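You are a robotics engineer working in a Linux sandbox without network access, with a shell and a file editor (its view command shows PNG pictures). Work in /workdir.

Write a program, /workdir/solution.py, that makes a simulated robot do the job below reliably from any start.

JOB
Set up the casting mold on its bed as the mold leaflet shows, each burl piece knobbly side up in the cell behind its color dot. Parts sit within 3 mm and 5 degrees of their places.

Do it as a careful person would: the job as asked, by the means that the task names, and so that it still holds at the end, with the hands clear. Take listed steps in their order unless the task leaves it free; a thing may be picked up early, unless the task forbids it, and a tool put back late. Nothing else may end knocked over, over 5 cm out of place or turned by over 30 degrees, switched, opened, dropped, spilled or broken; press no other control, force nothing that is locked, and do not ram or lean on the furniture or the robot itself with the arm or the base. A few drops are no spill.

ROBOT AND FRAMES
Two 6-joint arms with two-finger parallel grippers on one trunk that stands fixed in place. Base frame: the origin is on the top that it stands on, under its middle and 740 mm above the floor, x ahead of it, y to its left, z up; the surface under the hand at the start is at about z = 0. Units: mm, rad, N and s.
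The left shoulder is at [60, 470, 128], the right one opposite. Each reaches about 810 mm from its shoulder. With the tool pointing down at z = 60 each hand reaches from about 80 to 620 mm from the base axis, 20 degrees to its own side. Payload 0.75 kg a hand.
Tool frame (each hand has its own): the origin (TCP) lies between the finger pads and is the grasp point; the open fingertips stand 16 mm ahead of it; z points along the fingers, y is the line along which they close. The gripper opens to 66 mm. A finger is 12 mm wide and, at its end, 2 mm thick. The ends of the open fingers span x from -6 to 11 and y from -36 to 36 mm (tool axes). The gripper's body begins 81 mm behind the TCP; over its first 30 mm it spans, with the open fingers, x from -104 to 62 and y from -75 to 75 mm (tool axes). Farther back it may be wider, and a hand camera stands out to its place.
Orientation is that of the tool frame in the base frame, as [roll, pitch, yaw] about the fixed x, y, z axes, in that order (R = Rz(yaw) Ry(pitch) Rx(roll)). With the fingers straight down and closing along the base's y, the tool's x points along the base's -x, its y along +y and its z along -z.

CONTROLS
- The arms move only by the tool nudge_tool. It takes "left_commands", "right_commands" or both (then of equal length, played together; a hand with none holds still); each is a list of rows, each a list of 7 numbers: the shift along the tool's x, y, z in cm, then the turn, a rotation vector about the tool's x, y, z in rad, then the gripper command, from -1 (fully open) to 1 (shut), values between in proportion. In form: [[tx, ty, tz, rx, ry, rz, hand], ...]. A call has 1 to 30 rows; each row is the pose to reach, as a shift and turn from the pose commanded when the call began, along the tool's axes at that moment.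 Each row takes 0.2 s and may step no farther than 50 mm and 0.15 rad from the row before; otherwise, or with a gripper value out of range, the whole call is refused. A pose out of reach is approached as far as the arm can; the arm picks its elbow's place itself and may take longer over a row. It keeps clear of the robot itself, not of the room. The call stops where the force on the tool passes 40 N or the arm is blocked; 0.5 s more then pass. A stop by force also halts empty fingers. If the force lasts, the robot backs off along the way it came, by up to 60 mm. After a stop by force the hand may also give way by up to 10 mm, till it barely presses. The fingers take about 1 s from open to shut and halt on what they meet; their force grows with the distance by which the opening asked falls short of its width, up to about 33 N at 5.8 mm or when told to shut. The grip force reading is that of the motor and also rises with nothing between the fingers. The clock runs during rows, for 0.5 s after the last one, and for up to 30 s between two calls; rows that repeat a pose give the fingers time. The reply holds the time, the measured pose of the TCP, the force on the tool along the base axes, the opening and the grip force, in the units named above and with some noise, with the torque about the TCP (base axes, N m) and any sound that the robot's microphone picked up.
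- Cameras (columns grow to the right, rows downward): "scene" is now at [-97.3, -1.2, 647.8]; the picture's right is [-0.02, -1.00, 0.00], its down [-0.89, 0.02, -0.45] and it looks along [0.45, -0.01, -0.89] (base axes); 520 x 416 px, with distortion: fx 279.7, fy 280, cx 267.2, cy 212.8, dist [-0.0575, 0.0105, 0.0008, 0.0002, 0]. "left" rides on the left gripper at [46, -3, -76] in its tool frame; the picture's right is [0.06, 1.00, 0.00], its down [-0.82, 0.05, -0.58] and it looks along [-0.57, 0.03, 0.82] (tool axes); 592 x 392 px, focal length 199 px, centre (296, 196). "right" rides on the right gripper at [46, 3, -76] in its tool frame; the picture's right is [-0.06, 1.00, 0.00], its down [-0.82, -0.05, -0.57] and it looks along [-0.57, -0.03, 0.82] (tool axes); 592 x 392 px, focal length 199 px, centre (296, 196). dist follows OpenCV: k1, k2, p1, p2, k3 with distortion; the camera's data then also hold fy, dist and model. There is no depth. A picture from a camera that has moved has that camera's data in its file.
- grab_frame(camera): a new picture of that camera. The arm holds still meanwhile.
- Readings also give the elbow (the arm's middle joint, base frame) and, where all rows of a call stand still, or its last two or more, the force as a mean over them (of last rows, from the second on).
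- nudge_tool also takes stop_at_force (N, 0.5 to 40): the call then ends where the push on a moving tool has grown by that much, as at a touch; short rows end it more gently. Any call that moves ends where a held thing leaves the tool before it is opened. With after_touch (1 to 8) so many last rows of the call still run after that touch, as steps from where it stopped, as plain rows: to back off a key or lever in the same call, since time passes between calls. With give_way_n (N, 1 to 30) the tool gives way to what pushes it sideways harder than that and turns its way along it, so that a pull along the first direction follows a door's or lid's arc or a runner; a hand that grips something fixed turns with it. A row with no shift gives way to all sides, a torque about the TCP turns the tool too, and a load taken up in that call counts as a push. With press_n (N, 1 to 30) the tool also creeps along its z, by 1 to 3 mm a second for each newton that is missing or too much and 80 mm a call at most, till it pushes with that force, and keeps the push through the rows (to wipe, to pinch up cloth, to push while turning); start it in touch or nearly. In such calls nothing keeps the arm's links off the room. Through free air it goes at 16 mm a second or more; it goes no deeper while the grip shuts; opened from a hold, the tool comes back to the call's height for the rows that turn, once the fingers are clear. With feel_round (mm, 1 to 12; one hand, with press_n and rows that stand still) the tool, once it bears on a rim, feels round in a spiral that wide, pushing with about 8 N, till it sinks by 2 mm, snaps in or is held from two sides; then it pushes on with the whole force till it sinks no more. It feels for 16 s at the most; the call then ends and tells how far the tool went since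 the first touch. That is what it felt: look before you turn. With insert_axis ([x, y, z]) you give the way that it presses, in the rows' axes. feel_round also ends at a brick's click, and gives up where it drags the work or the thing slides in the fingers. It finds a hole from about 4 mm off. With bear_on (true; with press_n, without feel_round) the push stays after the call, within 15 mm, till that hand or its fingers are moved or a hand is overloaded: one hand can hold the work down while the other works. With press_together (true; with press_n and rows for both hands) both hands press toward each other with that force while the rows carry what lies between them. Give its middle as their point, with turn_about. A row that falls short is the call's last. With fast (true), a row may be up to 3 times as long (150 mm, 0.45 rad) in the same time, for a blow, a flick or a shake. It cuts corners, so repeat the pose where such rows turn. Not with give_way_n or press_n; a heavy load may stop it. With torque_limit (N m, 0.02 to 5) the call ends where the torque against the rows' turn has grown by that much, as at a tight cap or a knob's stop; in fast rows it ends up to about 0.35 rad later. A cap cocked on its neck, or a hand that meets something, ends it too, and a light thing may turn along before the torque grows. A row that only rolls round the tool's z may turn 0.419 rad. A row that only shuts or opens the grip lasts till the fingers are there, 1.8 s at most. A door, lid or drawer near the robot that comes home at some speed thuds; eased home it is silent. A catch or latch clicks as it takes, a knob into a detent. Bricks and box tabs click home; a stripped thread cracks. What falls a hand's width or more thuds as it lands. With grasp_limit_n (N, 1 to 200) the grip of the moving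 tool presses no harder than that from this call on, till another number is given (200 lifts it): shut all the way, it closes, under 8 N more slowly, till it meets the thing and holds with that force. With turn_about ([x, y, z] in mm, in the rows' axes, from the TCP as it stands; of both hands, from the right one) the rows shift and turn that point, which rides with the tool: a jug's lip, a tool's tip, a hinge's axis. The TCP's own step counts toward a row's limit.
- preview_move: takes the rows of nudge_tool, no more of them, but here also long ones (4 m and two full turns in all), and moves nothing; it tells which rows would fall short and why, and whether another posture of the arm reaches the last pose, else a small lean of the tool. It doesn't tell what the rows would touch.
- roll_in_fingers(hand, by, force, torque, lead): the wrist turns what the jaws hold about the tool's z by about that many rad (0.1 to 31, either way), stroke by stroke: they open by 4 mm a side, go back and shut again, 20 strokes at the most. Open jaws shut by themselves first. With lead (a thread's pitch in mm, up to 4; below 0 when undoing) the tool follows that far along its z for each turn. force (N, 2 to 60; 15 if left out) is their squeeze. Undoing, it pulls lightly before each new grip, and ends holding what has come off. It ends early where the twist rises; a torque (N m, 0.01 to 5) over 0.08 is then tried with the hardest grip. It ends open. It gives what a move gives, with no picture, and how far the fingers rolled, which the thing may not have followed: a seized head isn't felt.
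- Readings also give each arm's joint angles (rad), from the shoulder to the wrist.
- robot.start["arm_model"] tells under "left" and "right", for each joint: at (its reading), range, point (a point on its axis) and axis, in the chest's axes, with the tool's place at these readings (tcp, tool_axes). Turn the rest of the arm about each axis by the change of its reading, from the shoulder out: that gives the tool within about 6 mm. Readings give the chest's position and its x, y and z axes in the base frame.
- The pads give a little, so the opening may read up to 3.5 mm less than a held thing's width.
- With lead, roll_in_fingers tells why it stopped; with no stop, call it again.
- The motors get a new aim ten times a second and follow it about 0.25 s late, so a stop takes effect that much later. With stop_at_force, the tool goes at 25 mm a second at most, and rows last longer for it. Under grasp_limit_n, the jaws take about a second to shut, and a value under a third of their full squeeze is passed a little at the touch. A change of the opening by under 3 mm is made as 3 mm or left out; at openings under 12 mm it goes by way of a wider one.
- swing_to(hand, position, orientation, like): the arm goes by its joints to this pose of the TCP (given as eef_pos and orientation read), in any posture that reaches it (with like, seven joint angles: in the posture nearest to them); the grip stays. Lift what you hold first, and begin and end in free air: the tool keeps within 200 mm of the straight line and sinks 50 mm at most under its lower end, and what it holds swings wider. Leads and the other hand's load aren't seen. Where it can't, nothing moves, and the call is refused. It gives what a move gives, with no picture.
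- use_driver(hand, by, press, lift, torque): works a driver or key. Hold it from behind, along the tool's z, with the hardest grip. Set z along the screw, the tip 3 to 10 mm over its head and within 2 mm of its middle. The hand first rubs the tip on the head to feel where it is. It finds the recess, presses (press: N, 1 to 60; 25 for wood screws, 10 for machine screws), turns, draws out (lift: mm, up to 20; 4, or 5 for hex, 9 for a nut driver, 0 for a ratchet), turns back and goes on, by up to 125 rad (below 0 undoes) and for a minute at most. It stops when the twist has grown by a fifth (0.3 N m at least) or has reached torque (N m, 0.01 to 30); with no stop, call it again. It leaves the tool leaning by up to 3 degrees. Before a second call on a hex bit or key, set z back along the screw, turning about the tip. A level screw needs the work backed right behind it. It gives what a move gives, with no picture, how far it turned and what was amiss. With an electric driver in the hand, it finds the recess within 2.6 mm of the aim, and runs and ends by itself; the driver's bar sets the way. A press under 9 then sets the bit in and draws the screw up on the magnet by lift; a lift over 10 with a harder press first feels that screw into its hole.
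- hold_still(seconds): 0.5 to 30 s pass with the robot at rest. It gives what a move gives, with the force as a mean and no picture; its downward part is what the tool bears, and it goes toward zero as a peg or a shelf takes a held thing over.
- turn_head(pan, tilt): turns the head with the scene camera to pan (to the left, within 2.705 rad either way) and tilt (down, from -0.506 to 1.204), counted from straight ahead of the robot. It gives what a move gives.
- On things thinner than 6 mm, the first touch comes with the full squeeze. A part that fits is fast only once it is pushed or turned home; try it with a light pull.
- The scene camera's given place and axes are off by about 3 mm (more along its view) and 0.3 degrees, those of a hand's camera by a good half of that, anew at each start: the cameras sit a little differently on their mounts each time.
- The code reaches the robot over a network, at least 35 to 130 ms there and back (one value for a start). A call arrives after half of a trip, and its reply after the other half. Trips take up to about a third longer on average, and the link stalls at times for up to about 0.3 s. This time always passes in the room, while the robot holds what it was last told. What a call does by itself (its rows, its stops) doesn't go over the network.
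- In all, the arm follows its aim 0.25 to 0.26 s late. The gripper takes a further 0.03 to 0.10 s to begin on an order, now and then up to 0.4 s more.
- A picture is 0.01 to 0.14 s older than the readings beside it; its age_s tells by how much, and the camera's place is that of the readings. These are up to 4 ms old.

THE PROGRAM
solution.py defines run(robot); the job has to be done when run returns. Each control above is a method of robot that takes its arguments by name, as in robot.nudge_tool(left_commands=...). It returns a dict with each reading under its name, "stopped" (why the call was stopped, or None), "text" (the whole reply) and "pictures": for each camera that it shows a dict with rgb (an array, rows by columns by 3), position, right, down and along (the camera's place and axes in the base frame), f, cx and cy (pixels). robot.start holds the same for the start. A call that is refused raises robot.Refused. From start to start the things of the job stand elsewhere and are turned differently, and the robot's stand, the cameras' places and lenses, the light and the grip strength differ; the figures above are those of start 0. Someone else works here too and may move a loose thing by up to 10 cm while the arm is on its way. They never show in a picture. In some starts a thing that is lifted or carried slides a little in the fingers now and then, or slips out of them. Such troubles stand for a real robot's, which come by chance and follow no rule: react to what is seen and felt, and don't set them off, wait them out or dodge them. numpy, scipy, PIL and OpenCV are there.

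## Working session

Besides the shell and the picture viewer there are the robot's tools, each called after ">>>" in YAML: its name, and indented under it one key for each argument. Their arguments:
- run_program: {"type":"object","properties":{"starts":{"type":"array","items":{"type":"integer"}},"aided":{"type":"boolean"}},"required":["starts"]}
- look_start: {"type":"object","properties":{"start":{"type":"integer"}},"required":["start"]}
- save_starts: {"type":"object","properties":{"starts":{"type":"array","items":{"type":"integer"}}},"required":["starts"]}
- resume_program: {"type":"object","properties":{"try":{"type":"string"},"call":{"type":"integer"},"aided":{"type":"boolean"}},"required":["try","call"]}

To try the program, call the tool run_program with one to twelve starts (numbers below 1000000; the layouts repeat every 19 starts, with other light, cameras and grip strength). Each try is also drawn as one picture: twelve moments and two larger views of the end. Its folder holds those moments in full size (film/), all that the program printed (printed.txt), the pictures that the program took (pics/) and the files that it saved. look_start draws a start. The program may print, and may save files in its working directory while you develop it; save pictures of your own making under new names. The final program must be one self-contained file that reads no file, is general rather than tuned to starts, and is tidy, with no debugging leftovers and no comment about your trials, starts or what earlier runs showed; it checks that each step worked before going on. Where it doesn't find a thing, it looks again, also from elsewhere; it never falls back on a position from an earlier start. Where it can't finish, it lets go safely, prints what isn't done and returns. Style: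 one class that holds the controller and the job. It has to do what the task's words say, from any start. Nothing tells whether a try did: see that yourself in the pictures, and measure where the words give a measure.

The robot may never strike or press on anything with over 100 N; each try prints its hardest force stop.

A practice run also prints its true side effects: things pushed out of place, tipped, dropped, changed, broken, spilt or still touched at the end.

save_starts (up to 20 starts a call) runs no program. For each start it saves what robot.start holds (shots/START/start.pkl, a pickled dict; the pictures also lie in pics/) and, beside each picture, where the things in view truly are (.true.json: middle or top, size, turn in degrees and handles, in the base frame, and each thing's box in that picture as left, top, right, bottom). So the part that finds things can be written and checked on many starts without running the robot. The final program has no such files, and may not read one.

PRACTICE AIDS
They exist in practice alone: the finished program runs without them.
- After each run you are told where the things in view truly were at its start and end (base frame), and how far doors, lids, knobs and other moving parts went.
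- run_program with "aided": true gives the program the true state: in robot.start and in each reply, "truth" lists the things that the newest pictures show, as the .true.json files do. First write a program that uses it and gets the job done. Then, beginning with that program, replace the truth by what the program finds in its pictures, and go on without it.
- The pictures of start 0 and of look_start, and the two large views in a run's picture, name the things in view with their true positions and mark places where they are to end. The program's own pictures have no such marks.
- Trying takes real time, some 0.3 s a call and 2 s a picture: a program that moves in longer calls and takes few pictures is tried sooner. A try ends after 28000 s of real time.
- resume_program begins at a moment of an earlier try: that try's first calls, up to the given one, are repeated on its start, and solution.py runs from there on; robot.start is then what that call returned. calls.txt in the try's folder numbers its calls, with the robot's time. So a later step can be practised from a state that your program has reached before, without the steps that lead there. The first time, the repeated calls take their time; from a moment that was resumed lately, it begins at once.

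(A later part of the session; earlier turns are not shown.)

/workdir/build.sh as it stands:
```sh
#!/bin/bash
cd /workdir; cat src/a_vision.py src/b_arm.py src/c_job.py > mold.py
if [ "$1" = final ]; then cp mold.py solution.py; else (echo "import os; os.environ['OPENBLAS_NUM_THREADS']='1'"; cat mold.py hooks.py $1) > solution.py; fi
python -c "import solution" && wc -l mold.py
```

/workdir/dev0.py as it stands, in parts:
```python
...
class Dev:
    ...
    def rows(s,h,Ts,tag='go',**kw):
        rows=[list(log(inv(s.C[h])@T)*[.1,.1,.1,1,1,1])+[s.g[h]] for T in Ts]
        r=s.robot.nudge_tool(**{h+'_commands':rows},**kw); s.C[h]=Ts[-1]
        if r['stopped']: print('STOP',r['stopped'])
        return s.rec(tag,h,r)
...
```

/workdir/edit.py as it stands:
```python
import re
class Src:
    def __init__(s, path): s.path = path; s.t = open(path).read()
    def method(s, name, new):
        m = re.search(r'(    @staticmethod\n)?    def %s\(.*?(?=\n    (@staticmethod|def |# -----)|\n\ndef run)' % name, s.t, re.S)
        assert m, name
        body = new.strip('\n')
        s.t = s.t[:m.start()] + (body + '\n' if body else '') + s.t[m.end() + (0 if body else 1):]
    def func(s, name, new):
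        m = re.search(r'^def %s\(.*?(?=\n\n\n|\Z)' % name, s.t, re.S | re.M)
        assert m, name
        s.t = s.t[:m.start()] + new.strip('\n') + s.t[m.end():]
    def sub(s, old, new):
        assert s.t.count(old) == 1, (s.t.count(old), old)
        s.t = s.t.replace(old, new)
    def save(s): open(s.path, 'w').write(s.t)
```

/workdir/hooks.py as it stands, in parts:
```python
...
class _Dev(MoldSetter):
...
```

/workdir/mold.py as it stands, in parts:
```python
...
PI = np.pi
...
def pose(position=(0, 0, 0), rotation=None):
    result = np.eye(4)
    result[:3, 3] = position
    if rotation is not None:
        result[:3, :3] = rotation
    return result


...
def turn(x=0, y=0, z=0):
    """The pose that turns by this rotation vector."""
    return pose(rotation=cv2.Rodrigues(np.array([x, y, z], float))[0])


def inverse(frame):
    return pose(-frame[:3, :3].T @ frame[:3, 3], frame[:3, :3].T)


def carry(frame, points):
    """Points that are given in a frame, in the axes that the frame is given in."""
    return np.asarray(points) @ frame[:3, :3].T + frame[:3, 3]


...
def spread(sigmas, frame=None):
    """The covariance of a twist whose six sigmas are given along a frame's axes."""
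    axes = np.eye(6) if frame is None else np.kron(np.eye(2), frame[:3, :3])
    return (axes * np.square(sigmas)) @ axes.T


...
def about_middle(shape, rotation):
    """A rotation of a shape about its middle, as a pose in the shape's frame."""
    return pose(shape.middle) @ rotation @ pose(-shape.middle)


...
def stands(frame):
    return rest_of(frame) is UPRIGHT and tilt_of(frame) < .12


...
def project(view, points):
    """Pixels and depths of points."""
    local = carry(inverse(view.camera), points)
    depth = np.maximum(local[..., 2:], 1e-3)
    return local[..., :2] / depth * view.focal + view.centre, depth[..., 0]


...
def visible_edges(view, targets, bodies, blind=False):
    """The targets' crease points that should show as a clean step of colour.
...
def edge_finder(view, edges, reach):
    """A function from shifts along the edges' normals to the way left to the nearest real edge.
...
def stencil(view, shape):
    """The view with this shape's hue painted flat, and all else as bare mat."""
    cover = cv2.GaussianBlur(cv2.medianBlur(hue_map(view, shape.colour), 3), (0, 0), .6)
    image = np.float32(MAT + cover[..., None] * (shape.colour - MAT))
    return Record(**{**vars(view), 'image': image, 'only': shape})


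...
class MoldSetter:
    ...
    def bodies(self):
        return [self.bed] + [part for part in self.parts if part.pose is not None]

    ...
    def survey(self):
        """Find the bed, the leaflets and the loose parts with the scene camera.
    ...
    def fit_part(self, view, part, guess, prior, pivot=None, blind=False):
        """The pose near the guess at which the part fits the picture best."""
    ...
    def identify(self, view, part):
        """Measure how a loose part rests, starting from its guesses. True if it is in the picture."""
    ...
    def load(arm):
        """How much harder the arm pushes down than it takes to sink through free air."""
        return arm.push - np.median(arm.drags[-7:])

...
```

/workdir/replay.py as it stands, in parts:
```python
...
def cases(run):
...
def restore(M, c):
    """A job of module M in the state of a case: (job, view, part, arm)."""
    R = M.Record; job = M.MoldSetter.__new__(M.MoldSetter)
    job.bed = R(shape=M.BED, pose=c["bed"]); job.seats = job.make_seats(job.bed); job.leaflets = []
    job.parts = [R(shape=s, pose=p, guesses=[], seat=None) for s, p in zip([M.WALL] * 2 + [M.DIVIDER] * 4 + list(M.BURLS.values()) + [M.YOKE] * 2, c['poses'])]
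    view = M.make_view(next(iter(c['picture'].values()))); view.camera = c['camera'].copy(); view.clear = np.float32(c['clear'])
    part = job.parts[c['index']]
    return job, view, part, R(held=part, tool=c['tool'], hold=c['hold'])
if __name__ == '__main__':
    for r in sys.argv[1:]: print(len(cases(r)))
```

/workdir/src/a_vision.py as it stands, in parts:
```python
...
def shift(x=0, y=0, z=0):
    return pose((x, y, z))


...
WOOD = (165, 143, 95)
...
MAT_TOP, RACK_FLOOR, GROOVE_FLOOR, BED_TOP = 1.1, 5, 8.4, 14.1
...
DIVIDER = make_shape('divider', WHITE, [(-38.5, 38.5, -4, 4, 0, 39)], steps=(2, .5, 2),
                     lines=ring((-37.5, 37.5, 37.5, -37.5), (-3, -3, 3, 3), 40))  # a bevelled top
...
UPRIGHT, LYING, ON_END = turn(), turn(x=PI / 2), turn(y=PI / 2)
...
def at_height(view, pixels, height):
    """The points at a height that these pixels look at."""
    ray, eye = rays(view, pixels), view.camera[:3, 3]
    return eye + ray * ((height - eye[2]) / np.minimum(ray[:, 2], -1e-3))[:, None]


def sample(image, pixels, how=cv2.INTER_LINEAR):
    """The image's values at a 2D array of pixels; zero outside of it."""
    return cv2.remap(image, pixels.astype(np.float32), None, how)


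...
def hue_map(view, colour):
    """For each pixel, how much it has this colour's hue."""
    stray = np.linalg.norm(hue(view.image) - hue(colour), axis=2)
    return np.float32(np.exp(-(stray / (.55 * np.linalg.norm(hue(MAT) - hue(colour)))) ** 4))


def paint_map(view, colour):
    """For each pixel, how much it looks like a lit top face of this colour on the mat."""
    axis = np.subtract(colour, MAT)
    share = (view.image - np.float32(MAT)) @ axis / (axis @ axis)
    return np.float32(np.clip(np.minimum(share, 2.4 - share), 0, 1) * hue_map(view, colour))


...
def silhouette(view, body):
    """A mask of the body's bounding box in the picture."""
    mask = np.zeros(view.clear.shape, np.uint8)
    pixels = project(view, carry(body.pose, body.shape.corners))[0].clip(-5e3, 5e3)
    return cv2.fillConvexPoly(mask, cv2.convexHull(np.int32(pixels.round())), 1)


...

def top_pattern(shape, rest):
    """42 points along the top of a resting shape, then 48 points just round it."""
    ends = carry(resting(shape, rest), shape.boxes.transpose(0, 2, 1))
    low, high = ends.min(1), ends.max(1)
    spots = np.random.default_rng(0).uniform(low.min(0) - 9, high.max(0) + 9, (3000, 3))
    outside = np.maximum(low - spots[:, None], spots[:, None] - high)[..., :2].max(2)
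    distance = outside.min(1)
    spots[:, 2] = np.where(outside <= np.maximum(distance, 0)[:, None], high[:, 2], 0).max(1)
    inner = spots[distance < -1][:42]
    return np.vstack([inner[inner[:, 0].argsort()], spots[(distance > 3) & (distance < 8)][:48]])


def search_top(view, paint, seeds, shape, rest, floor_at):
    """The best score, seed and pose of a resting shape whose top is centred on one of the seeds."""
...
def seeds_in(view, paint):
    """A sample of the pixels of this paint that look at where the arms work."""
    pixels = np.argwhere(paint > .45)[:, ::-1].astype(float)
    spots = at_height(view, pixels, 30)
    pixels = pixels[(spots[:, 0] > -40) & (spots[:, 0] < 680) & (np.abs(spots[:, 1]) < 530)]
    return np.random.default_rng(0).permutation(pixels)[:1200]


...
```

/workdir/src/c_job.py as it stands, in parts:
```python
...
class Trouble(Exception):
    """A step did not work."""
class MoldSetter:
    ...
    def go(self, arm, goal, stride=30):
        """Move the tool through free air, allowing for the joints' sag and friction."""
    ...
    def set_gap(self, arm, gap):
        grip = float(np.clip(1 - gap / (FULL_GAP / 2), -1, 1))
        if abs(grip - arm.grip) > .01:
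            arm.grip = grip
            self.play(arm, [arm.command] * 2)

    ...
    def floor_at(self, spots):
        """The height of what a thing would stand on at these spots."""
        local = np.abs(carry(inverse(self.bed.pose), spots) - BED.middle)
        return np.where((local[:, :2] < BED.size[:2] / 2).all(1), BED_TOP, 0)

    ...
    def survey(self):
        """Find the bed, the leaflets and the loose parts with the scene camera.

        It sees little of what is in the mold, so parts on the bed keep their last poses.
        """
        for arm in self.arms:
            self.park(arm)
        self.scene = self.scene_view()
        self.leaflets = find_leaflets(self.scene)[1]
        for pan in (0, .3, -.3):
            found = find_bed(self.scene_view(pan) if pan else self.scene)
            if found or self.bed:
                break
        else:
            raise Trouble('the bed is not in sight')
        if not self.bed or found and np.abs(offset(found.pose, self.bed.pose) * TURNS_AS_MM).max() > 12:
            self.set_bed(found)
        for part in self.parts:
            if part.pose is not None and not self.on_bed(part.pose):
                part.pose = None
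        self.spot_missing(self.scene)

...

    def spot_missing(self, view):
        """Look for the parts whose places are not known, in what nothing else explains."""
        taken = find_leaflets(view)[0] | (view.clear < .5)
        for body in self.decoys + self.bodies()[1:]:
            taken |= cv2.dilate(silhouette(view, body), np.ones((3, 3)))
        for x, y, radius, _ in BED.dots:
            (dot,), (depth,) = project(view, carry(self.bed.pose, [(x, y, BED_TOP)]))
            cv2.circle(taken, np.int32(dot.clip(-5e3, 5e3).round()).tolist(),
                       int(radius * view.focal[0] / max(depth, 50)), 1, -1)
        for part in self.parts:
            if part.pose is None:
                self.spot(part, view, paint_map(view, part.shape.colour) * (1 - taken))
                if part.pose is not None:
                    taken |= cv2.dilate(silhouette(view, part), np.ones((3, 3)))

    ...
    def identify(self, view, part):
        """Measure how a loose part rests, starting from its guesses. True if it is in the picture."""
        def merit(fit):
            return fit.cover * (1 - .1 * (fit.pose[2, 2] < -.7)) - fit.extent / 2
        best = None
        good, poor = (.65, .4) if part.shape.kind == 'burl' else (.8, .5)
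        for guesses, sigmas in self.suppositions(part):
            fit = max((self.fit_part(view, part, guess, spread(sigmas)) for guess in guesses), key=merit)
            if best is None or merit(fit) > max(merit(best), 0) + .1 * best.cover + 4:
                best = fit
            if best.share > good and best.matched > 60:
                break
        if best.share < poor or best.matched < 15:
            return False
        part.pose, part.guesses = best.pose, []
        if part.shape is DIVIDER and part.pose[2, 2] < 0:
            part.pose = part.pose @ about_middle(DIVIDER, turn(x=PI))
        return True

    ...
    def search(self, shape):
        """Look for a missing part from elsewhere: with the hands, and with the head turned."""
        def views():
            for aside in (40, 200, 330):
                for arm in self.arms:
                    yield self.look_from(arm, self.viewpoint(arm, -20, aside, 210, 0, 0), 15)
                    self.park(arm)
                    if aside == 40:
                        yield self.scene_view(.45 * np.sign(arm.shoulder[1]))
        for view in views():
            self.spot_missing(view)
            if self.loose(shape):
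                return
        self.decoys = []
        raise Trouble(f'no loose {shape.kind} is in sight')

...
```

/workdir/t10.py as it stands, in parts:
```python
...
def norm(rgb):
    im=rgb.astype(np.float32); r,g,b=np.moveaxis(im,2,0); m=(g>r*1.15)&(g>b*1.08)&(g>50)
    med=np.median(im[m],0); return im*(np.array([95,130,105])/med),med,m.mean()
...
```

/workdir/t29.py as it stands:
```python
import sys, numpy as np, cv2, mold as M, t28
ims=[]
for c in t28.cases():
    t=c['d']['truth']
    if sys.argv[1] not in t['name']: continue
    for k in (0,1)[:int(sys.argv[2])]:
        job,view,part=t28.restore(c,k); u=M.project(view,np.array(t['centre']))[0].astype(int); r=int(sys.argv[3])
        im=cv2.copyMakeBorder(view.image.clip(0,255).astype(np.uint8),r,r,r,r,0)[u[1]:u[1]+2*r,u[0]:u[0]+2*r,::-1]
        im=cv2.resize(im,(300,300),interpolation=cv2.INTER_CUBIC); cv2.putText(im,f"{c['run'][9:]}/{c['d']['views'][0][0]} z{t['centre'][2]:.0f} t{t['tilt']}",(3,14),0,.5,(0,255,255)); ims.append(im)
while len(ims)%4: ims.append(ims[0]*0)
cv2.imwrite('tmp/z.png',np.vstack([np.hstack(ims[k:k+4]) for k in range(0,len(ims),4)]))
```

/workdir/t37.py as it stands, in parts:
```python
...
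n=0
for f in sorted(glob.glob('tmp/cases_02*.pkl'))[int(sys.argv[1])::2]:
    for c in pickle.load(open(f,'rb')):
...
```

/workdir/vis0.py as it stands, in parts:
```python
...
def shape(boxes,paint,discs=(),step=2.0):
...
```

```bash
cd /workdir && export OPENBLAS_NUM_THREADS=1; time (timeout 560 python t40.py 0 4 > tmp/a.txt & timeout 560 python t40.py 1 4 > tmp/b.txt; wait); cat tmp/a.txt tmp/b.txt
```

```text
0 w6 w11 d13 d22 d50 d>22 d6 b>37 b20 b49 b42 y14 y23
2 w6 w12 d12 d18 d49 d>22 d6 b>38 b19 b48 b36 y14 y39
   moved NOWAY-yoke(606,324 room 26)
   moved NOWAY-yoke(611,337 room 32)
4 w8 w10 d7 d6 d16 d20 b34 b40 b36 y24 y33
   moved NOWAY-yoke(397,14 room 15)
   moved NOWAY-yoke(551,322 room 32)
6 w8 w9 d7 d7 d13 d21 b36 b37 b27 y14 y28
8 w9 w10 d7 d9 d14 d20 b27 b20 b19 y16 y>30 y14
10 w10 w10 d7 d6 d13 d24 b27 b22 b49 y14 y16
12 w10 w16 d7 d8 d10 d13 b28 b21 b19 y16 y>37 y19
14 w9 w39 d7 d8 d10 d10 b21 b19 b19 y15 y34
16 w6 w9 d12 d22 d50 d>22 d6 b>35 b20 b49 b37 y14 y37
18 w6 w8 d10 d14 d29 d>23 d7 b>35 b20 b40 b28 y14 y21
1 w8 w19 d8 d11 d18 d27 b45 b33 b23 y14 y>30 y14
3 w6 w9 d12 d18 d49 d>22 d6 b>35 b20 b52 b51 y15 y25
5 w7 w21 d7 d9 d15 d28 b38 b29 b20 y14 y32
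7 w7 w25 d8 d6 d10 d15 b28 b25 b26 y16 y>35 y14
9 w6 w9 d12 d17 d21 d44 b>35 b19 b53 b37 y18 y25
11 w10 w13 d7 d9 d12 d14 b20 b24 b19 y20 y20
13 w6 w8 d11 d18 d32 d>24 d7 b>37 b20 b42 b30 y17 y34
15 w7 w9 d12 d20 d47 d>22 d7 b>35 b20 b47 b48 y14 y27
17 w8 w24 d7 d7 d9 d10 b20 b32 b>40 b19 y24 y30
real	6m11.875s
user	11m25.433s
sys	0m5.106s
```

```bash
cd /workdir; awk -F'[][ ]' '$2>=590 && $2<=680' runs/024_start25/dbg.txt | grep -vE "creep|cal |descend" | cut -c1-200; python t29.py burl 2 70; ls runs/024_start25/dbg | awk -F_ '$1>=596 && $1<=690' | tr '\n' ' '
```

```text
[593 987s]   grip right 56.9 of 58.0 [-0.4  0.5 -0.4  0.3  0.  -0.1]
[596] TEXT time: 992.8 | left_eef_pos: [241.4, 496.4, 171.2] | left_orientation: [-3.063, 0.061, 3.131] | left_wrist_force: [0.2, 0.8, 0.0] | left_moment: [0.0, -0.02, -0.02] | left_finger_gap: 66.0 |
[596 993s] RECOVER the right arm stopped: stopped in row 9 (right hand): the held thing left the tool; the commanded pose is now the measured one
[601 1003s] survey [262.52  -1.69] [('burl', ([218, -250, 16], 1)), ('burl', ([396, -90, 15], 1)), ('yoke', ([354, 378, 20], 1)), ('yoke', ([130, 91, 20], 1))]
[604 1011s] CHECKED near wall True ['177/186', '258/270']  [ 0.37 -0.75 -0.04  0.46  0.01 -0.12]
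[604 1011s] CHECKED far wall True ['112/118', '114/117']  [-0.49  0.8  -0.04 -0.23  0.03 -0.09]
[604 1011s] CHECKED divider 1 True ['40/42', '41/43']  [ 0.01  0.22 -0.01 -0.01 -0.    0.04]
[604 1011s] CHECKED divider 2 True ['61/70', '63/71']  [ 0.24  0.31 -0.01 -0.03  0.01 -0.27]
[604 1011s] CHECKED divider 3 True ['42/52', '43/56']  [ 0.28  0.46 -0.02  0.26  0.02 -0.22]
[604 1011s] CHECKED divider 4 True ['66/75', '69/74']  [ 0.38  0.76 -0.02  0.53  0.04 -0.32]
[604 1011s] CHECKED blue burl piece True ['57/94', '78/86'] 0.89 [ 1.84  5.45 -0.77 11.4  -6.58 -1.18]
[604 1011s] plan burl [ 218. -250.] right orange burl piece cost 30 lean 0 w 58.0 0.1s
[609 1022s]   ident burl True 24 ['90/110', '85/110', '78/110'] [ -6.95  14.97  23.86  71.52  56.97 -19.08] z 23.9 up [ 25.39 -51.36  -0.87]
[609 1022s] plan burl [ 211. -235.] right FALLEN cost 4 lean 0 w 31.0 0.0s
[613 1029s]   ident burl True 2 ['78/110', '71/110'] [-0.48 -0.18 -0.04 -0.04 -0.01 -0.03] z 23.8 up [ 25.37 -51.37  -0.83]
[623 1044s]   grip right 32.0 of 31.0 [-0.2 -0.2 -0.4  0.6 -1.6  0.3]
[625 1048s] MEET right [182.  -9. 140.] grasp [24. -0. 34.] 25.0 0.1s
[630 1058s]   taker sees 93/110 [-2.37  0.78 -4.23  1.73  3.78 -3.51]
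[633 1060s]   taker sees 94/110 [-0.35  0.33  0.37 -0.02  0.52 -0.57]
[636 1066s]   grip left 23.9 of 25.0 [-0.1 -1.4  0.7  0.  -0.3  0.2]
[638 1070s] RELAY [118.63  12.96]
[643 1084s]   held burl ['72/110', '73/110'] change [-0.1 -0.1 -0. ] 
[654 1101s] plan burl [119.  13.] right orange burl piece cost 51 lean 0 w 58.0 0.1s
[660 1116s]   ident burl True 2 ['97/110', '91/110'] [-1.13  1.01 -0.06 -0.11 -0.01  0.27] z -0.1 up [-0.01  0.11 57.3 ]
[660 1116s] plan burl [118.  14.] right orange burl piece cost 52 lean 0 w 58.0 0.1s
[662 1117s]   ident burl True 2 ['68/75', '59/75'] [ 0.16  0.2   0.02  0.01 -0.02 -0.06] z -0.0 up [-0.03  0.1  57.3 ]
[672 1133s]   grip right 56.9 of 58.0 [ 0.5  0.4  0.2 -0.4  0.1  0.2]
[677 1139s]   SLID burl ['60/110', '70/110'] change [-0.4  2.6  0.4] 
0601_scene.jpg 0604_left.jpg 0604_seat.jpg 0609_id.jpg 0609_right.jpg 0613_id.jpg 0613_right.jpg 0630_left.jpg 0630_meet.jpg 0633_left.jpg 0633_meet.jpg 0643_left.jpg 0660_id.jpg 0660_right.jpg 0662_id.jpg 0662_right.jpg 0677_right.jpg 
```

View /workdir/tmp/z.png

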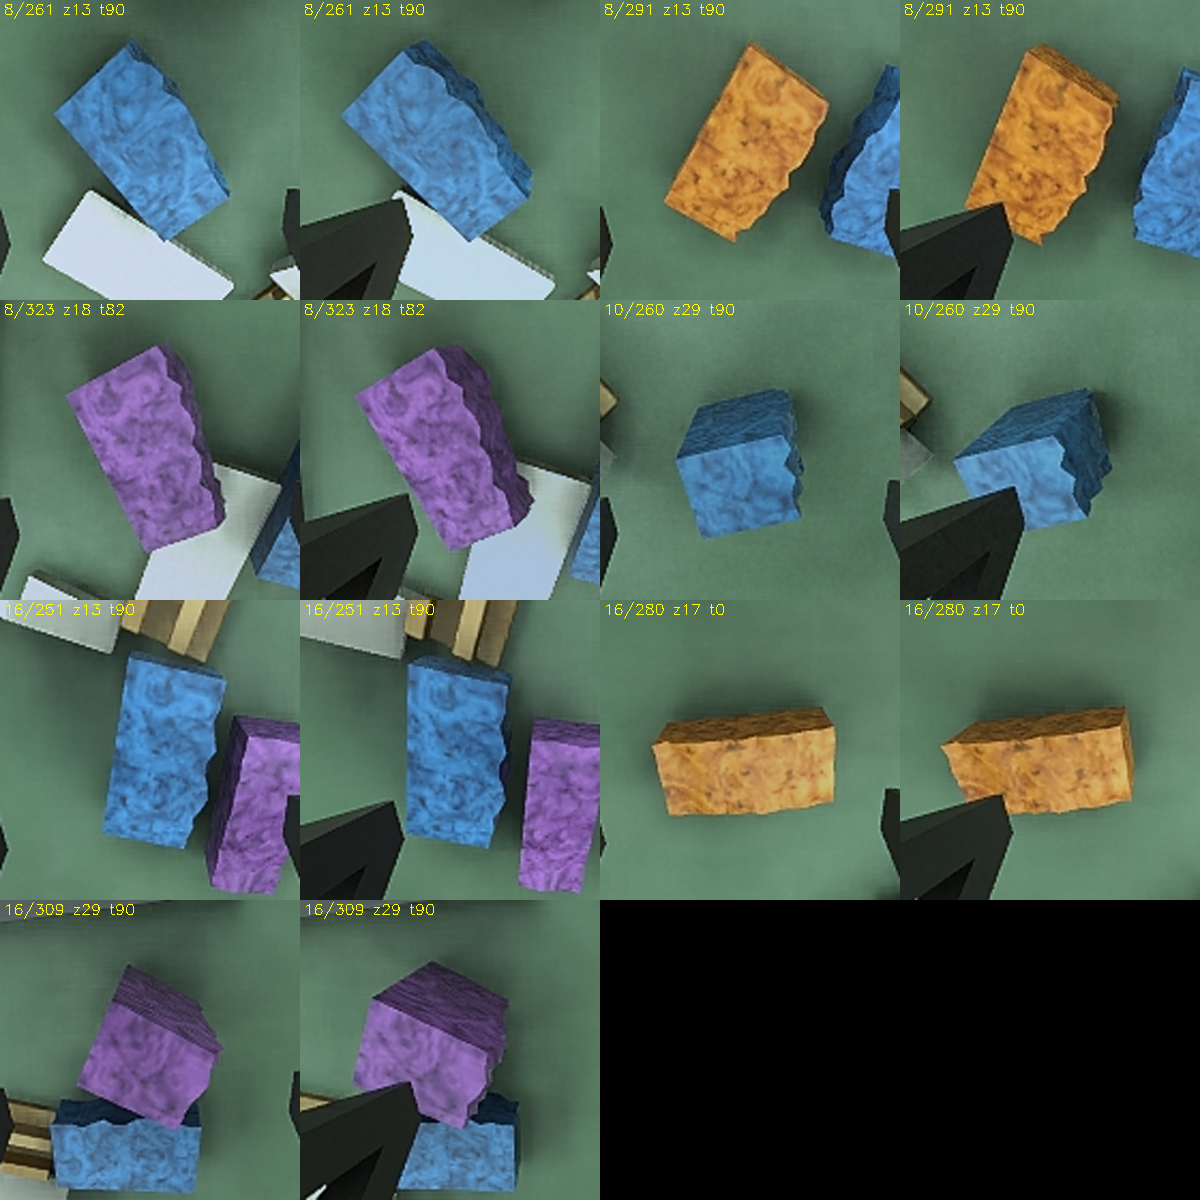

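```bash
cd /workdir && cat > t42.py <<'E'
"""which side of a fallen burl is taken for its top, and by what margin"""
import sys, numpy as np, cv2, mold as M, t28, replay
from mold import *
def items():
    for c in t28.cases():
        if 'burl' in c['d']['truth']['name']:
            for k in (0,1):
                job,view,part=t28.restore(c,k); job.scene=Record(camera=pose((-97,0,648))); job.identify(view,part); yield job,view,part
    for run in ('024_start25',):
        for c in replay.cases(run):
            if c['what']=='id' and 600<c['n']<670:
                job,view,part,arm=replay.restore(M,c); job.scene=Record(camera=pose((-97,0,648)))
                if c['n']==609: part.guesses=[part.pose@about_middle(part.shape,turn(x=k*PI/2)) for k in (0,1)]
                job.identify(view,part); yield job,view,part
if __name__=='__main__':
  ims=[]
  for job,view,part in items():
    sg=spread((6,6,.2,.003,.003,.12))
    a,b=(job.fit_part(view,part,part.pose@about_middle(part.shape,turn(x=r)),sg) for r in (0,PI))
    u,w=project(view,carry(part.pose,[part.shape.middle,(0,0,50)]))[0]; r=70; u=u.astype(int)
    im=cv2.copyMakeBorder(view.image.clip(0,255).astype(np.uint8),r,r,r,r,0)[u[1]:u[1]+2*r,u[0]:u[0]+2*r,::-1]
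    im=cv2.resize(im,(210,210),interpolation=cv2.INTER_CUBIC); cv2.arrowedLine(im,(105,105),np.int32((w-u)*1.5+105).tolist(),(0,0,255),1)
    cv2.putText(im,'%.0f vs %.0f of %d'%(a.cover,b.cover,a.extent),(3,14),0,.5,(0,255,255)); ims.append(im)
  while len(ims)%6: ims.append(ims[0]*0)
  cv2.imwrite('tmp/z.png',np.vstack([np.hstack(ims[k:k+6]) for k in range(0,len(ims),6)]))
E
python t42.py
```

```text
Trouble: the right arm stopped: stopped in row 9 (right hand): the held thing left the tool; the commanded pose is now the measured one
The mold is set up.
024_start25 replayed 975 of 975
```

View /workdir/tmp/z.png

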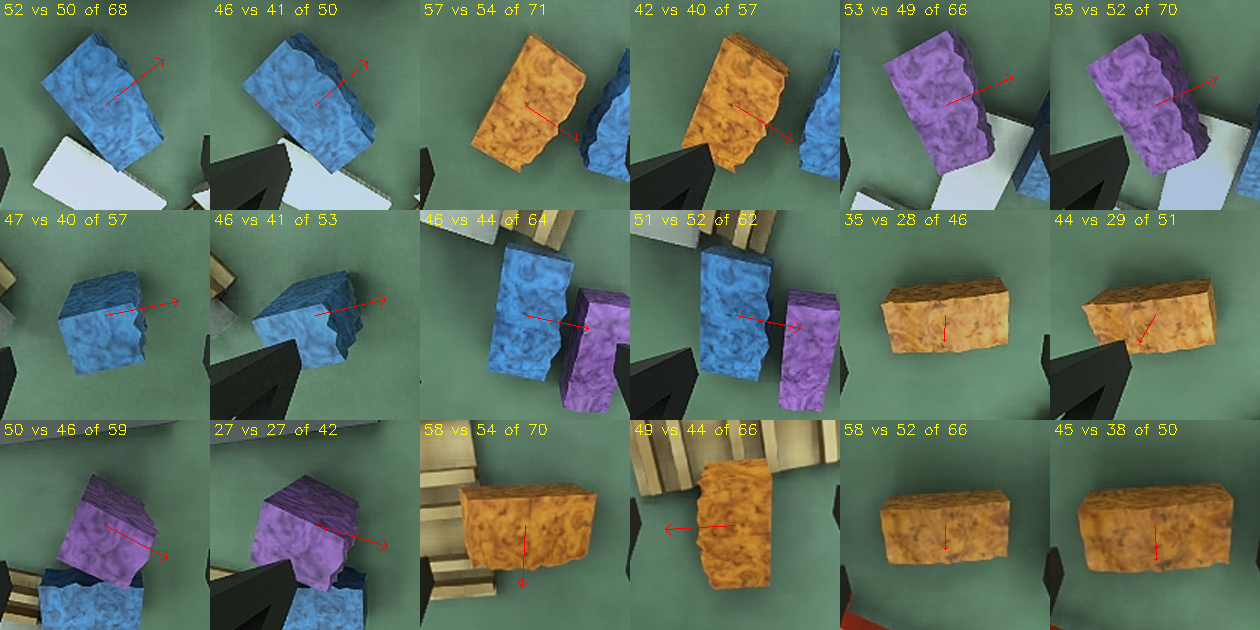

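```bash
cd /workdir && cat > t43.py <<'E'
import sys, glob, pickle, numpy as np, cv2, mold as M, t42, replay
from mold import *
def waviness(view, body, bodies):
    view = stencil(view, body.shape)
    edges = visible_edges(view, [body], bodies)
    edges.blur[:] = 1
    stray = edge_finder(view, edges, 6)(np.zeros((1, len(edges.blur))))[0]
    def bend(v): return v[:-4] - 2 * v[2:-2] + v[4:]
    inline = (np.abs(bend(edges.points)).sum(1) < .01) & (np.abs(bend(stray)) < 8)
    height = carry(inverse(body.pose), edges.points[2:-2])[:, 2]
    return [(np.abs(bend(stray))[inline & (np.abs(height - h) < 1.2)]) for h in (0, 31)]
f=lambda w:' '.join('%.2f/%.2f(%d)'%(x.mean(),np.median(x),len(x)) if len(x) else '-' for x in w)
for job,view,part in t42.items(): print('fallen',f(waviness(view,part,job.bodies())))
R=[]
for fn in sorted(glob.glob('tmp/cases_02*.pkl')):
    for c in pickle.load(open(fn,'rb')):
        if c['what']=='id' and 6<=c['index']<=8:
            job,view,part,arm=replay.restore(M,c); job.scene=Record(camera=pose((-97,0,648)))
            if job.identify(view,part) and stands(part.pose):
                w=waviness(view,part,job.bodies()); R.append([x.mean() if len(x)>4 else np.nan for x in w])
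R=np.array(R); print(len(R),'upright: foot',np.nanpercentile(R[:,0],[0,50,90,100]).round(2),np.isnan(R[:,0]).sum(),'top',np.nanpercentile(R[:,1],[0,10,50,100]).round(2),np.isnan(R[:,1]).sum(),'diff',np.sort(R[:,1]-R[:,0])[:8].round(2))
E
python t43.py
```

```text
fallen 0.25/0.21(32) 0.46/0.37(32)
fallen 0.30/0.27(14) 0.19/0.18(16)
fallen 0.33/0.31(32) 1.26/0.74(32)
fallen 0.23/0.19(32) 1.25/0.91(32)
fallen 0.18/0.13(32) 0.92/0.94(32)
fallen 0.20/0.24(19) 1.01/0.58(40)
fallen 0.13/0.06(32) 1.06/0.33(32)
fallen 0.10/0.07(25) 1.77/1.05(32)
fallen 0.34/0.30(24) 1.35/1.12(24)
fallen 0.34/0.26(29) 1.57/1.00(32)
fallen - 0.63/0.61(40)
fallen 0.33/0.31(26) 0.62/0.58(22)
fallen 0.15/0.09(54) 0.68/0.44(32)
fallen 0.36/0.07(32) 0.65/0.43(31)
fallen 0.32/0.19(32) 1.20/0.99(28)
fallen 0.24/0.14(32) 1.06/0.64(32)
fallen 0.27/0.23(24) 0.85/0.74(40)
fallen - 0.95/0.83(32)
77 upright: foot [0.19 0.26 1.35 3.46] 63 top [0.37 0.59 0.8  1.56] 0 diff [-3.   -1.11  0.13  0.17  0.29  0.29  0.39  0.4 ]
```

```bash
cd /workdir && python - <<'E'
from edit import Src
v=Src('src/a_vision.py')
v.sub('''def top_pattern(shape, rest):''','''def is_reversed(view, burl, bodies):
    """Whether a burl piece's outline is wavy at what is taken for its foot, and straight at its top."""
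    def bend(values):
        return np.abs(values[:-4] - 2 * values[2:-2] + values[4:])
    view = stencil(view, burl.shape)
    edges = visible_edges(view, [burl], bodies)
    edges.blur[:] = 1
    waves = bend(edge_finder(view, edges, 6)(np.zeros((1, len(edges.blur))))[0])
    in_line = (bend(edges.points).sum(1) < .01) & (waves < 8)
    heights = carry(inverse(burl.pose), edges.points[2:-2])[:, 2]
    foot, top = (waves[in_line & (np.abs(heights - end) < 1.2)] for end in (0, burl.shape.size[2]))
    return min(len(foot), len(top)) > 10 and top.mean() < .38 and foot.mean() > .45


def top_pattern(shape, rest):''')
v.save()
j=Src('src/c_job.py')
j.sub('''        if part.shape is DIVIDER and part.pose[2, 2] < 0:
            part.pose = part.pose @ about_middle(DIVIDER, turn(x=PI))''','''        if (part.shape is DIVIDER and part.pose[2, 2] < 0
                or part.shape.kind == 'burl' and is_reversed(view, part, self.bodies())):
            part.pose = part.pose @ about_middle(part.shape, turn(x=PI))''')
j.save()
E
./build.sh; cat > t44.py <<'E'
"""spot_missing on hand views: crashes, hits and false finds"""
import sys, glob, pickle, time, traceback, numpy as np, cv2, mold as M, replay
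from mold import *
cv2.setNumThreads(1); st={}; n=0
for fn in sorted(glob.glob('tmp/cases_02*.pkl'))[int(sys.argv[1])::2]:
    C=[c for c in pickle.load(open(fn,'rb')) if c['what']=='look']
    for c in C[0:10:5]+C[10::14]:
        job,view,part,arm=replay.restore(M,c); job.decoys=[]; P=[p.pose for p in job.parts]
        for p,s in zip(job.parts,c['seated']):
            if not s: p.pose=None
        try: job.spot_missing(view)
        except Exception: print(fn,c['n'],traceback.format_exc()[-400:]); continue
        n+=1
        for p,s in zip(job.parts,c['seated']):
            if not s and p.pose is not None:
                d=min(np.linalg.norm(carry(q,p.shape.middle)[:2]-carry(p.pose,p.shape.middle)[:2]) for o,q in zip(job.parts,P) if o.shape is p.shape and q is not None)
                k=(p.shape.kind,'hit' if d<20 else 'false'); st[k]=st.get(k,0)+1
print(n,sorted(st.items()))
E
export OPENBLAS_NUM_THREADS=1; time (timeout 500 python t44.py 0 > tmp/a.txt 2>&1 & timeout 500 python t44.py 1 > tmp/b.txt 2>&1; wait); cat tmp/a.txt tmp/b.txt | tail -30
```

```text
1677 mold.py
50 [(('burl', 'false'), 21), (('burl', 'hit'), 38), (('divider', 'false'), 72), (('divider', 'hit'), 22), (('wall', 'false'), 22), (('wall', 'hit'), 12), (('yoke', 'false'), 49), (('yoke', 'hit'), 23)]
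37 [(('burl', 'false'), 16), (('burl', 'hit'), 32), (('divider', 'false'), 50), (('divider', 'hit'), 19), (('wall', 'false'), 18), (('wall', 'hit'), 7), (('yoke', 'false'), 32), (('yoke', 'hit'), 18)]
real	4m2.171s
user	6m31.321s
sys	0m3.376s
```

```bash
cd /workdir && cat > t45.py <<'E'
"""score and edge share of true and false finds"""
import sys, glob, pickle, numpy as np, cv2, mold as M, replay, t27, t40
from mold import *
cv2.setNumThreads(1); rows=[]
_st=M.search_top; sc=[]
M.search_top=lambda *a:(sc.append(_st(*a)),sc[-1])[1]
class J(MoldSetter):
    def spot(s,part,view,paint):
        s.f=[]; sc.clear(); super().spot(part,view,paint)
        if part.pose is not None: part.q=(max(x.score for x in sc),max(f.share for f in s.f),max(f.matched for f in s.f))
    def fit_part(s,*a,**k):
        s.f.append(super().fit_part(*a,**k)); return s.f[-1]
if sys.argv[1]=='hand':
  for fn in sorted(glob.glob('tmp/cases_02*.pkl'))[::2]:
    C=[c for c in pickle.load(open(fn,'rb')) if c['what']=='look']
    for c in C[0:10:5]+C[10::20]:
        job,view,part,arm=replay.restore(M,c); job.__class__=J; job.decoys=[]; P=[p.pose for p in job.parts]
        for p,s in zip(job.parts,c['seated']):
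            if not s: p.pose=None
        job.spot_missing(view)
        for p,s in zip(job.parts,c['seated']):
            if not s and p.pose is not None:
                d=min(np.linalg.norm(carry(q,p.shape.middle)[:2]-carry(p.pose,p.shape.middle)[:2]) for o,q in zip(job.parts,P) if o.shape is p.shape and q is not None)
                rows.append((p.shape.kind,d<20,*p.q))
else:
  for run in ('021_start8','021_start10','021_start16','023_start17','023_start2','023_start3','020_start0','020_start12','020_start14','020_start13'):
    st,log=pickle.load(open(f'runs/{run}/log.pkl','rb')); S=[r for n,k,r in log if n=='grab_frame' and k['camera']=='scene']
    for r in (S[1::2] if run.startswith('021') else S[:1]):
        j=t27.job(r['pictures']['scene']); j.__class__=J; j.survey()
        for p in j.parts:
            if p.pose is not None:
                d=min(np.linalg.norm(np.array(t['centre'])[:2]-carry(p.pose,p.shape.middle)[:2]) for t in r['truth'] if p.shape.kind in t['name'] and 'holder' not in t['name'] and 'centre' in t)
                rows.append((p.shape.kind,d<30,*p.q))
for kind in ('wall','divider','burl','yoke'):
    for ok in (True,False):
        a=np.array([r[2:] for r in rows if r[0]==kind and r[1]==ok])
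        if len(a): print(sys.argv[1],kind,ok,len(a),'score',np.percentile(a[:,0],[0,10,50,90,100]).round(2),'share',np.percentile(a[:,1],[0,10,50,90,100]).round(2))
E
export OPENBLAS_NUM_THREADS=1; time (timeout 500 python t45.py hand > tmp/a.txt 2>&1 & timeout 500 python t45.py scene > tmp/b.txt 2>&1; wait); cat tmp/a.txt tmp/b.txt | tail -30
```

```text
hand wall True 12 score [0.52 0.58 0.68 0.87 0.89] share [0.62 0.64 0.82 0.95 0.97]
hand wall False 22 score [0.24 0.47 0.56 0.68 0.73] share [0.05 0.14 0.38 0.5  0.72]
hand divider True 21 score [0.54 0.66 0.74 0.83 0.93] share [0.52 0.65 0.74 0.91 0.93]
hand divider False 55 score [0.22 0.48 0.62 0.73 0.79] share [0.08 0.12 0.35 0.62 0.81]
hand burl True 34 score [0.25 0.54 0.78 0.89 0.92] share [0.1  0.6  0.83 0.93 0.97]
hand burl False 14 score [0.23 0.28 0.41 0.54 0.88] share [0.24 0.31 0.44 0.62 0.87]
hand yoke True 23 score [0.25 0.33 0.6  0.89 0.94] share [0.21 0.55 0.89 0.95 0.98]
hand yoke False 27 score [0.24 0.36 0.59 0.69 0.73] share [0.19 0.28 0.36 0.68 0.83]
scene wall True 44 score [0.62 0.65 0.84 0.88 0.95] share [0.62 0.76 0.86 0.94 0.95]
scene divider True 88 score [0.45 0.52 0.75 0.86 0.94] share [0.46 0.61 0.92 0.97 0.99]
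scene burl True 66 score [0.62 0.67 0.77 0.85 0.9 ] share [0.77 0.87 0.93 0.96 0.97]
scene yoke True 42 score [0.54 0.55 0.77 0.84 0.89] share [0.82 0.9  0.95 0.99 0.99]
scene yoke False 2 score [0.69 0.69 0.7  0.7  0.7 ] share [0.96 0.96 0.97 0.97 0.97]
real	3m41.026s
user	5m48.463s
sys	0m5.793s
```

```bash
cd /workdir && python - <<'E'
from edit import Src
j=Src('src/c_job.py')
j.method('spot','''
    def spot(self, part, view, paint, least):
        """Find a loose part roughly by its top, with a guess for each way that it may rest there.

        A find counts if at least this share of the part's edges is in the picture.
        """
        shape = part.shape
        wood = cv2.blur(hue_map(view, WOOD), (17, 17)) * (shape is DIVIDER)
        prior = spread((5, 5, .01, 1e-4, 1e-4, 4 / shape.size[0]))

        def floor(spots):
            racked = sample(wood, project(view, spots * (1, 1, 0))[0][None])[0] > .2
            return np.maximum(self.floor_at(spots), RACK_FLOOR * racked)

        def matches(among):
            found = [search_top(view, paint, among, shape, rest, floor)
                     for rest in (UPRIGHT, LYING, ON_END)[:2 + (shape.kind == 'burl')]]
            return sorted(found, key=lambda match: -match.score - .15 * stands(match.pose))
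        for _ in range(3):
            seeds = seeds_in(view, paint)
            best = matches(seeds)[0] if len(seeds) else None
            if not best or best.score < .2:
                return
            spots = at_height(view, seeds, 30)
            near = np.linalg.norm(spots - spots[best.seed], axis=1) < 25
            fits = [self.fit_part(view, part, match.pose, prior) for match in matches(seeds[near])]
            if max(fit.share for fit in fits) > least:
                part.pose, part.guesses = fits[0].pose, [fit.pose for fit in fits]
                return
            paint = paint * (1 - silhouette(view, Record(shape=shape, pose=best.pose)))
''')
j.sub("    def spot_missing(self, view):","    def spot_missing(self, view, least):")
j.sub("self.spot(part, view, paint_map(view, part.shape.colour) * (1 - taken))","self.spot(part, view, paint_map(view, part.shape.colour) * (1 - taken), least)")
j.sub("        self.spot_missing(self.scene)","        self.spot_missing(self.scene, least=.3)")
j.sub("            self.spot_missing(view)\n","            self.spot_missing(view, least=.55)\n")
j.save()
E
cat > x_slip.py <<'E'
# test harness: lets go of some parts just after lifting them, or on the way
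_KINDS = {'wall': [1], 'divider': [1, 3], 'burl': [2], 'yoke': [1]}
_N = {}
_take = _Dev.take
def _slip_take(s, arm, part, grasp):
    fresh = stands(part.pose)
    _take(s, arm, part, grasp)
    k = part.shape.kind; _N[k] = _N.get(k, 0) + fresh
    if fresh and _N[k] in _KINDS[k]:
        rng = np.random.default_rng(int(abs(arm.errors[0]) * 1e6) + s.robot.n)
        s.go(arm, shift(*rng.normal(size=2) * 5, -rng.uniform(0, 30)) @ arm.tool @ turn(x=rng.normal() * .1, y=rng.normal() * .1))
        arm.held = None; s.set_gap(arm, 66); s.robot.hold_still(seconds=1); part.pose = None
        raise Trouble('TEST DROP')
_Dev.take = _slip_take
E
./build.sh x_slip.py && cp -r src keep/src_025
```

```text
1685 mold.py
```

>>> run_program:
  starts: [32,16,5,9]
  aided: true

```text
start 32: the program ran to its end; ended at 1669 s after 941 calls; force stops 1, the hardest at 41 N; side effects: none; picture: runs/025_start32/film.png
truly, at the start (base frame, mm): slotted side wall middle [76.0, 167.0, 23.0], turned 113.0 degrees; red clamp yoke middle [486.0, 335.0, 20.0], turned -47.0 degrees; slotted side wall middle [287.0, 224.0, 23.0], turned -23.0 degrees; red clamp yoke middle [387.0, 104.0, 20.0], turned -18.0 degrees; white mold divider middle [92.0, -122.0, 25.0], turned -73.0 degrees; white mold divider middle [105.0, -164.0, 25.0], turned -73.0 degrees; white mold divider middle [118.0, -206.0, 25.0], turned -73.0 degrees; white mold divider middle [131.0, -248.0, 25.0], turned -73.0 degrees; blue burl piece middle [388.0, -176.0, 17.0], turned 152.0 degrees; orange burl piece middle [229.0, -305.0, 17.0], turned -21.0 degrees; purple burl piece middle [246.0, -152.0, 17.0], turned -97.0 degrees; mold leaflet middle [555.0, 48.0, 133.0], turned -89.0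 degrees; divider holder middle [111.0, -185.0, 8.0], turned -73.0 degrees
truly, at the end (base frame, mm): slotted side wall middle [301.0, 49.0, 31.0], turned 90.0 degrees; red clamp yoke middle [486.0, 335.0, 20.0], turned -47.0 degrees; slotted side wall middle [219.0, 49.0, 31.0], turned -90.0 degrees; red clamp yoke middle [387.0, 104.0, 20.0], turned -18.0 degrees; white mold divider middle [260.0, 31.0, 34.0], turned 90.0 degrees; white mold divider middle [260.0, 68.0, 34.0], turned -90.0 degrees; white mold divider middle [260.0, -7.0, 34.0], turned -90.0 degrees; white mold divider middle [154.0, -332.0, 4.0], turned -64.0 degrees; blue burl piece middle [388.0, -176.0, 17.0], turned 152.0 degrees; orange burl piece middle [229.0, -305.0, 17.0], turned -21.0 degrees; purple burl piece middle [246.0, -152.0, 17.0], turned -97.0 degrees; white oil strainer middle [253.0, 540.0, 21.0], turned -90.0 degrees; red exhaust valve middle [253.0, 585.0, 17.0], turned -90.0 degrees; small steel washer middle [195.0, 605.0, 21.0], turned -90.0 degrees; short green vane middle [253.0, 630.0, 20.0], turned 0.0 degrees; flat middle plate middle [364.0, 575.0, 15.0], turned -90.0 degrees
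Trouble: TEST DROP
Trouble: TEST DROP
Trouble: TEST DROP
Trouble: the fingers missed the divider
Trouble: the fingers missed the divider
Trouble: the fingers missed the divider
Trouble: the fingers missed the divider
Trouble: the fingers met something at the divider
Trouble: the fingers missed the divider
Trouble: the fingers missed the divider
Trouble: the fingers missed the divider
Trouble: the fingers missed the divider
Trouble: the fingers missed the divider
Trouble: the fingers missed the divider
Trouble: the right arm stopped: stopped in row 1 (right hand): the force on the tool passed its limit at 41 N (the readings are from after the stop); the commanded pose is now the measured one
Trouble: the fingers met something at the divider
Not done: divider 1, blue burl piece, orange burl piece, purple burl piece, left yoke, right yoke
cpu 90 calls 941

start 16: the program ran to its end; ended at 2035 s after 1215 calls; force stops 0; side effects: none; picture: runs/025_start16/film.png
truly, at the start (base frame, mm): slotted side wall middle [294.0, 270.0, 23.0], turned -109.0 degrees; red clamp yoke middle [515.0, 323.0, 20.0], turned -50.0 degrees; slotted side wall middle [133.0, 171.0, 23.0], turned -93.0 degrees; red clamp yoke middle [389.0, 263.0, 20.0], turned 137.0 degrees; white mold divider middle [260.0, -137.0, 25.0], turned -109.0 degrees; white mold divider middle [246.0, -178.0, 25.0], turned -109.0 degrees; white mold divider middle [231.0, -220.0, 25.0], turned -109.0 degrees; white mold divider middle [217.0, -261.0, 25.0], turned -109.0 degrees; blue burl piece middle [350.0, -190.0, 17.0], turned -83.0 degrees; orange burl piece middle [350.0, -281.0, 17.0], turned -63.0 degrees; purple burl piece middle [347.0, -109.0, 17.0], turned -95.0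 degrees; divider holder middle [238.0, -199.0, 8.0], turned -109.0 degrees; mold leaflet middle [580.0, 24.0, 133.0], turned -93.0 degrees
truly, at the end (base frame, mm): slotted side wall middle [269.0, 50.0, 31.0], turned -90.0 degrees; red clamp yoke middle [309.0, 123.0, 47.0], turned -90.0 degrees; slotted side wall middle [351.0, 50.0, 31.0], turned 90.0 degrees; red clamp yoke middle [310.0, -23.0, 47.0], turned -90.0 degrees; white mold divider middle [309.0, 106.0, 34.0], turned 90.0 degrees; white mold divider middle [309.0, -7.0, 34.0], turned 90.0 degrees; white mold divider middle [309.0, 69.0, 34.0], turned 90.0 degrees; white mold divider middle [309.0, 31.0, 34.0], turned -90.0 degrees; blue burl piece middle [311.0, 87.0, 31.0], turned -92.0 degrees; orange burl piece middle [310.0, 49.0, 31.0], turned 89.0 degrees; purple burl piece middle [310.0, 12.0, 31.0], turned 90.0 degrees; white oil strainer middle [303.0, 540.0, 21.0], turned -90.0 degrees; red exhaust valve middle [303.0, 585.0, 17.0], turned -90.0 degrees; short green vane middle [303.0, 630.0, 20.0], turned 0.0 degrees; pump parts board middle [275.0, 645.0, 12.0], turned -90.0 degrees; short green vane middle [303.0, 670.0, 20.0], turned 0.0 degrees
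Trouble: TEST DROP
Trouble: TEST DROP
Trouble: TEST DROP
Trouble: the divider is not where it was seen
Trouble: TEST DROP
Trouble: TEST DROP
The mold is set up.
cpu 74 calls 1215

start 5: the program ran to its end; ended at 1054 s after 608 calls; force stops 0; side effects: none; picture: runs/025_start5/film.png
truly, at the start (base frame, mm): slotted side wall middle [221.0, 323.0, 23.0], turned -88.0 degrees; red clamp yoke middle [312.0, 347.0, 20.0], turned 136.0 degrees; slotted side wall middle [157.0, 208.0, 23.0], turned 90.0 degrees; red clamp yoke middle [283.0, 174.0, 20.0], turned 103.0 degrees; white mold divider middle [145.0, -170.0, 25.0], turned -111.0 degrees; white mold divider middle [130.0, -211.0, 25.0], turned -111.0 degrees; white mold divider middle [114.0, -252.0, 25.0], turned -111.0 degrees; white mold divider middle [98.0, -293.0, 25.0], turned -111.0 degrees; blue burl piece middle [300.0, -275.0, 17.0], turned -68.0 degrees; orange burl piece middle [220.0, -328.0, 17.0], turned 159.0 degrees; purple burl piece middle [278.0, -178.0, 17.0], turned -73.0 degrees; mold leaflet middle [532.0, 5.0, 133.0], turned -81.0 degrees; divider holder middle [122.0, -231.0, 8.0], turned -111.0 degrees
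truly, at the end (base frame, mm): slotted side wall middle [301.0, -1.0, 31.0], turned 90.0 degrees; red clamp yoke middle [312.0, 347.0, 20.0], turned 136.0 degrees; slotted side wall middle [219.0, 0.0, 31.0], turned -90.0 degrees; red clamp yoke middle [283.0, 174.0, 20.0], turned 103.0 degrees; white mold divider middle [133.0, -196.0, 25.0], turned -111.0 degrees; white mold divider middle [129.0, -211.0, 25.0], turned -111.0 degrees; white mold divider middle [259.0, -57.0, 34.0], turned 90.0 degrees; white mold divider middle [260.0, -19.0, 34.0], turned -90.0 degrees; blue burl piece middle [300.0, -275.0, 17.0], turned -68.0 degrees; orange burl piece middle [220.0, -328.0, 17.0], turned 159.0 degrees; purple burl piece middle [278.0, -178.0, 17.0], turned -73.0 degrees; white oil strainer middle [253.0, 490.0, 21.0], turned -90.0 degrees; red exhaust valve middle [253.0, 535.0, 17.0], turned -90.0 degrees; small steel washer middle [195.0, 555.0, 21.0], turned -90.0 degrees; short green vane middle [253.0, 580.0, 20.0], turned 0.0 degrees; pump parts board middle [225.0, 595.0, 12.0], turned -90.0 degrees
Trouble: TEST DROP
Trouble: TEST DROP
Trouble: the fingers missed the divider
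Trouble: TEST DROP
Trouble: there is no way to move the divider
Trouble: there is no way to move the divider
Trouble: there is no way to move the divider
Trouble: there is no way to move the divider
Trouble: there is no way to move the divider
Trouble: there is no way to move the divider
Trouble: there is no way to move the divider
Trouble: there is no way to move the divider
Trouble: there is no way to move the divider
Trouble: there is no way to move the divider
Trouble: there is no way to move the divider
Trouble: there is no way to move the divider
Not done: divider 1, divider 2, blue burl piece, orange burl piece, purple burl piece, left yoke, right yoke
cpu 99 calls 608

start 9: the program ran to its end; ended at 2398 s after 1460 calls; force stops 0; side effects: none; picture: runs/025_start9/film.png
truly, at the start (base frame, mm): slotted side wall middle [132.0, 93.0, 23.0], turned 6.0 degrees; red clamp yoke middle [450.0, 175.0, 20.0], turned -168.0 degrees; slotted side wall middle [328.0, 287.0, 23.0], turned -134.0 degrees; red clamp yoke middle [438.0, -10.0, 20.0], turned 32.0 degrees; white mold divider middle [153.0, -60.0, 25.0], turned -66.0 degrees; white mold divider middle [171.0, -100.0, 25.0], turned -66.0 degrees; white mold divider middle [189.0, -140.0, 25.0], turned -66.0 degrees; white mold divider middle [207.0, -180.0, 25.0], turned -66.0 degrees; blue burl piece middle [316.0, -139.0, 17.0], turned -89.0 degrees; orange burl piece middle [504.0, -229.0, 17.0], turned 141.0 degrees; purple burl piece middle [429.0, -109.0, 17.0], turned 76.0 degrees; divider holder middle [180.0, -120.0, 8.0], turned -66.0 degrees; mold leaflet middle [599.0, 79.0, 133.0], turned -88.0 degrees
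truly, at the end (base frame, mm): slotted side wall middle [269.0, 51.0, 31.0], turned -90.0 degrees; red clamp yoke middle [310.0, 123.0, 47.0], turned -90.0 degrees; slotted side wall middle [351.0, 50.0, 31.0], turned 90.0 degrees; red clamp yoke middle [309.0, -23.0, 47.0], turned 90.0 degrees; white mold divider middle [309.0, 107.0, 34.0], turned -90.0 degrees; white mold divider middle [309.0, -7.0, 34.0], turned 90.0 degrees; white mold divider middle [309.0, 69.0, 34.0], turned -90.0 degrees; white mold divider middle [309.0, 31.0, 34.0], turned -90.0 degrees; blue burl piece middle [309.0, 89.0, 31.0], turned -90.0 degrees; orange burl piece middle [309.0, 49.0, 31.0], turned 89.0 degrees; purple burl piece middle [308.0, 11.0, 31.0], turned 90.0 degrees; white oil strainer middle [303.0, 540.0, 21.0], turned -90.0 degrees; small steel washer middle [245.0, 605.0, 21.0], turned -90.0 degrees; red exhaust valve middle [303.0, 585.0, 17.0], turned -90.0 degrees; short green vane middle [303.0, 630.0, 20.0], turned 0.0 degrees; small steel washer middle [245.0, 665.0, 21.0], turned -90.0 degrees
Trouble: TEST DROP
Trouble: the far wall does not go in
Trouble: TEST DROP
Trouble: TEST DROP
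Trouble: TEST DROP
Trouble: the left arm stopped: stopped in row 8 (left hand): the held thing left the tool; the commanded pose is now the measured one
Trouble: TEST DROP
The mold is set up.
cpu 101 calls 1460
```

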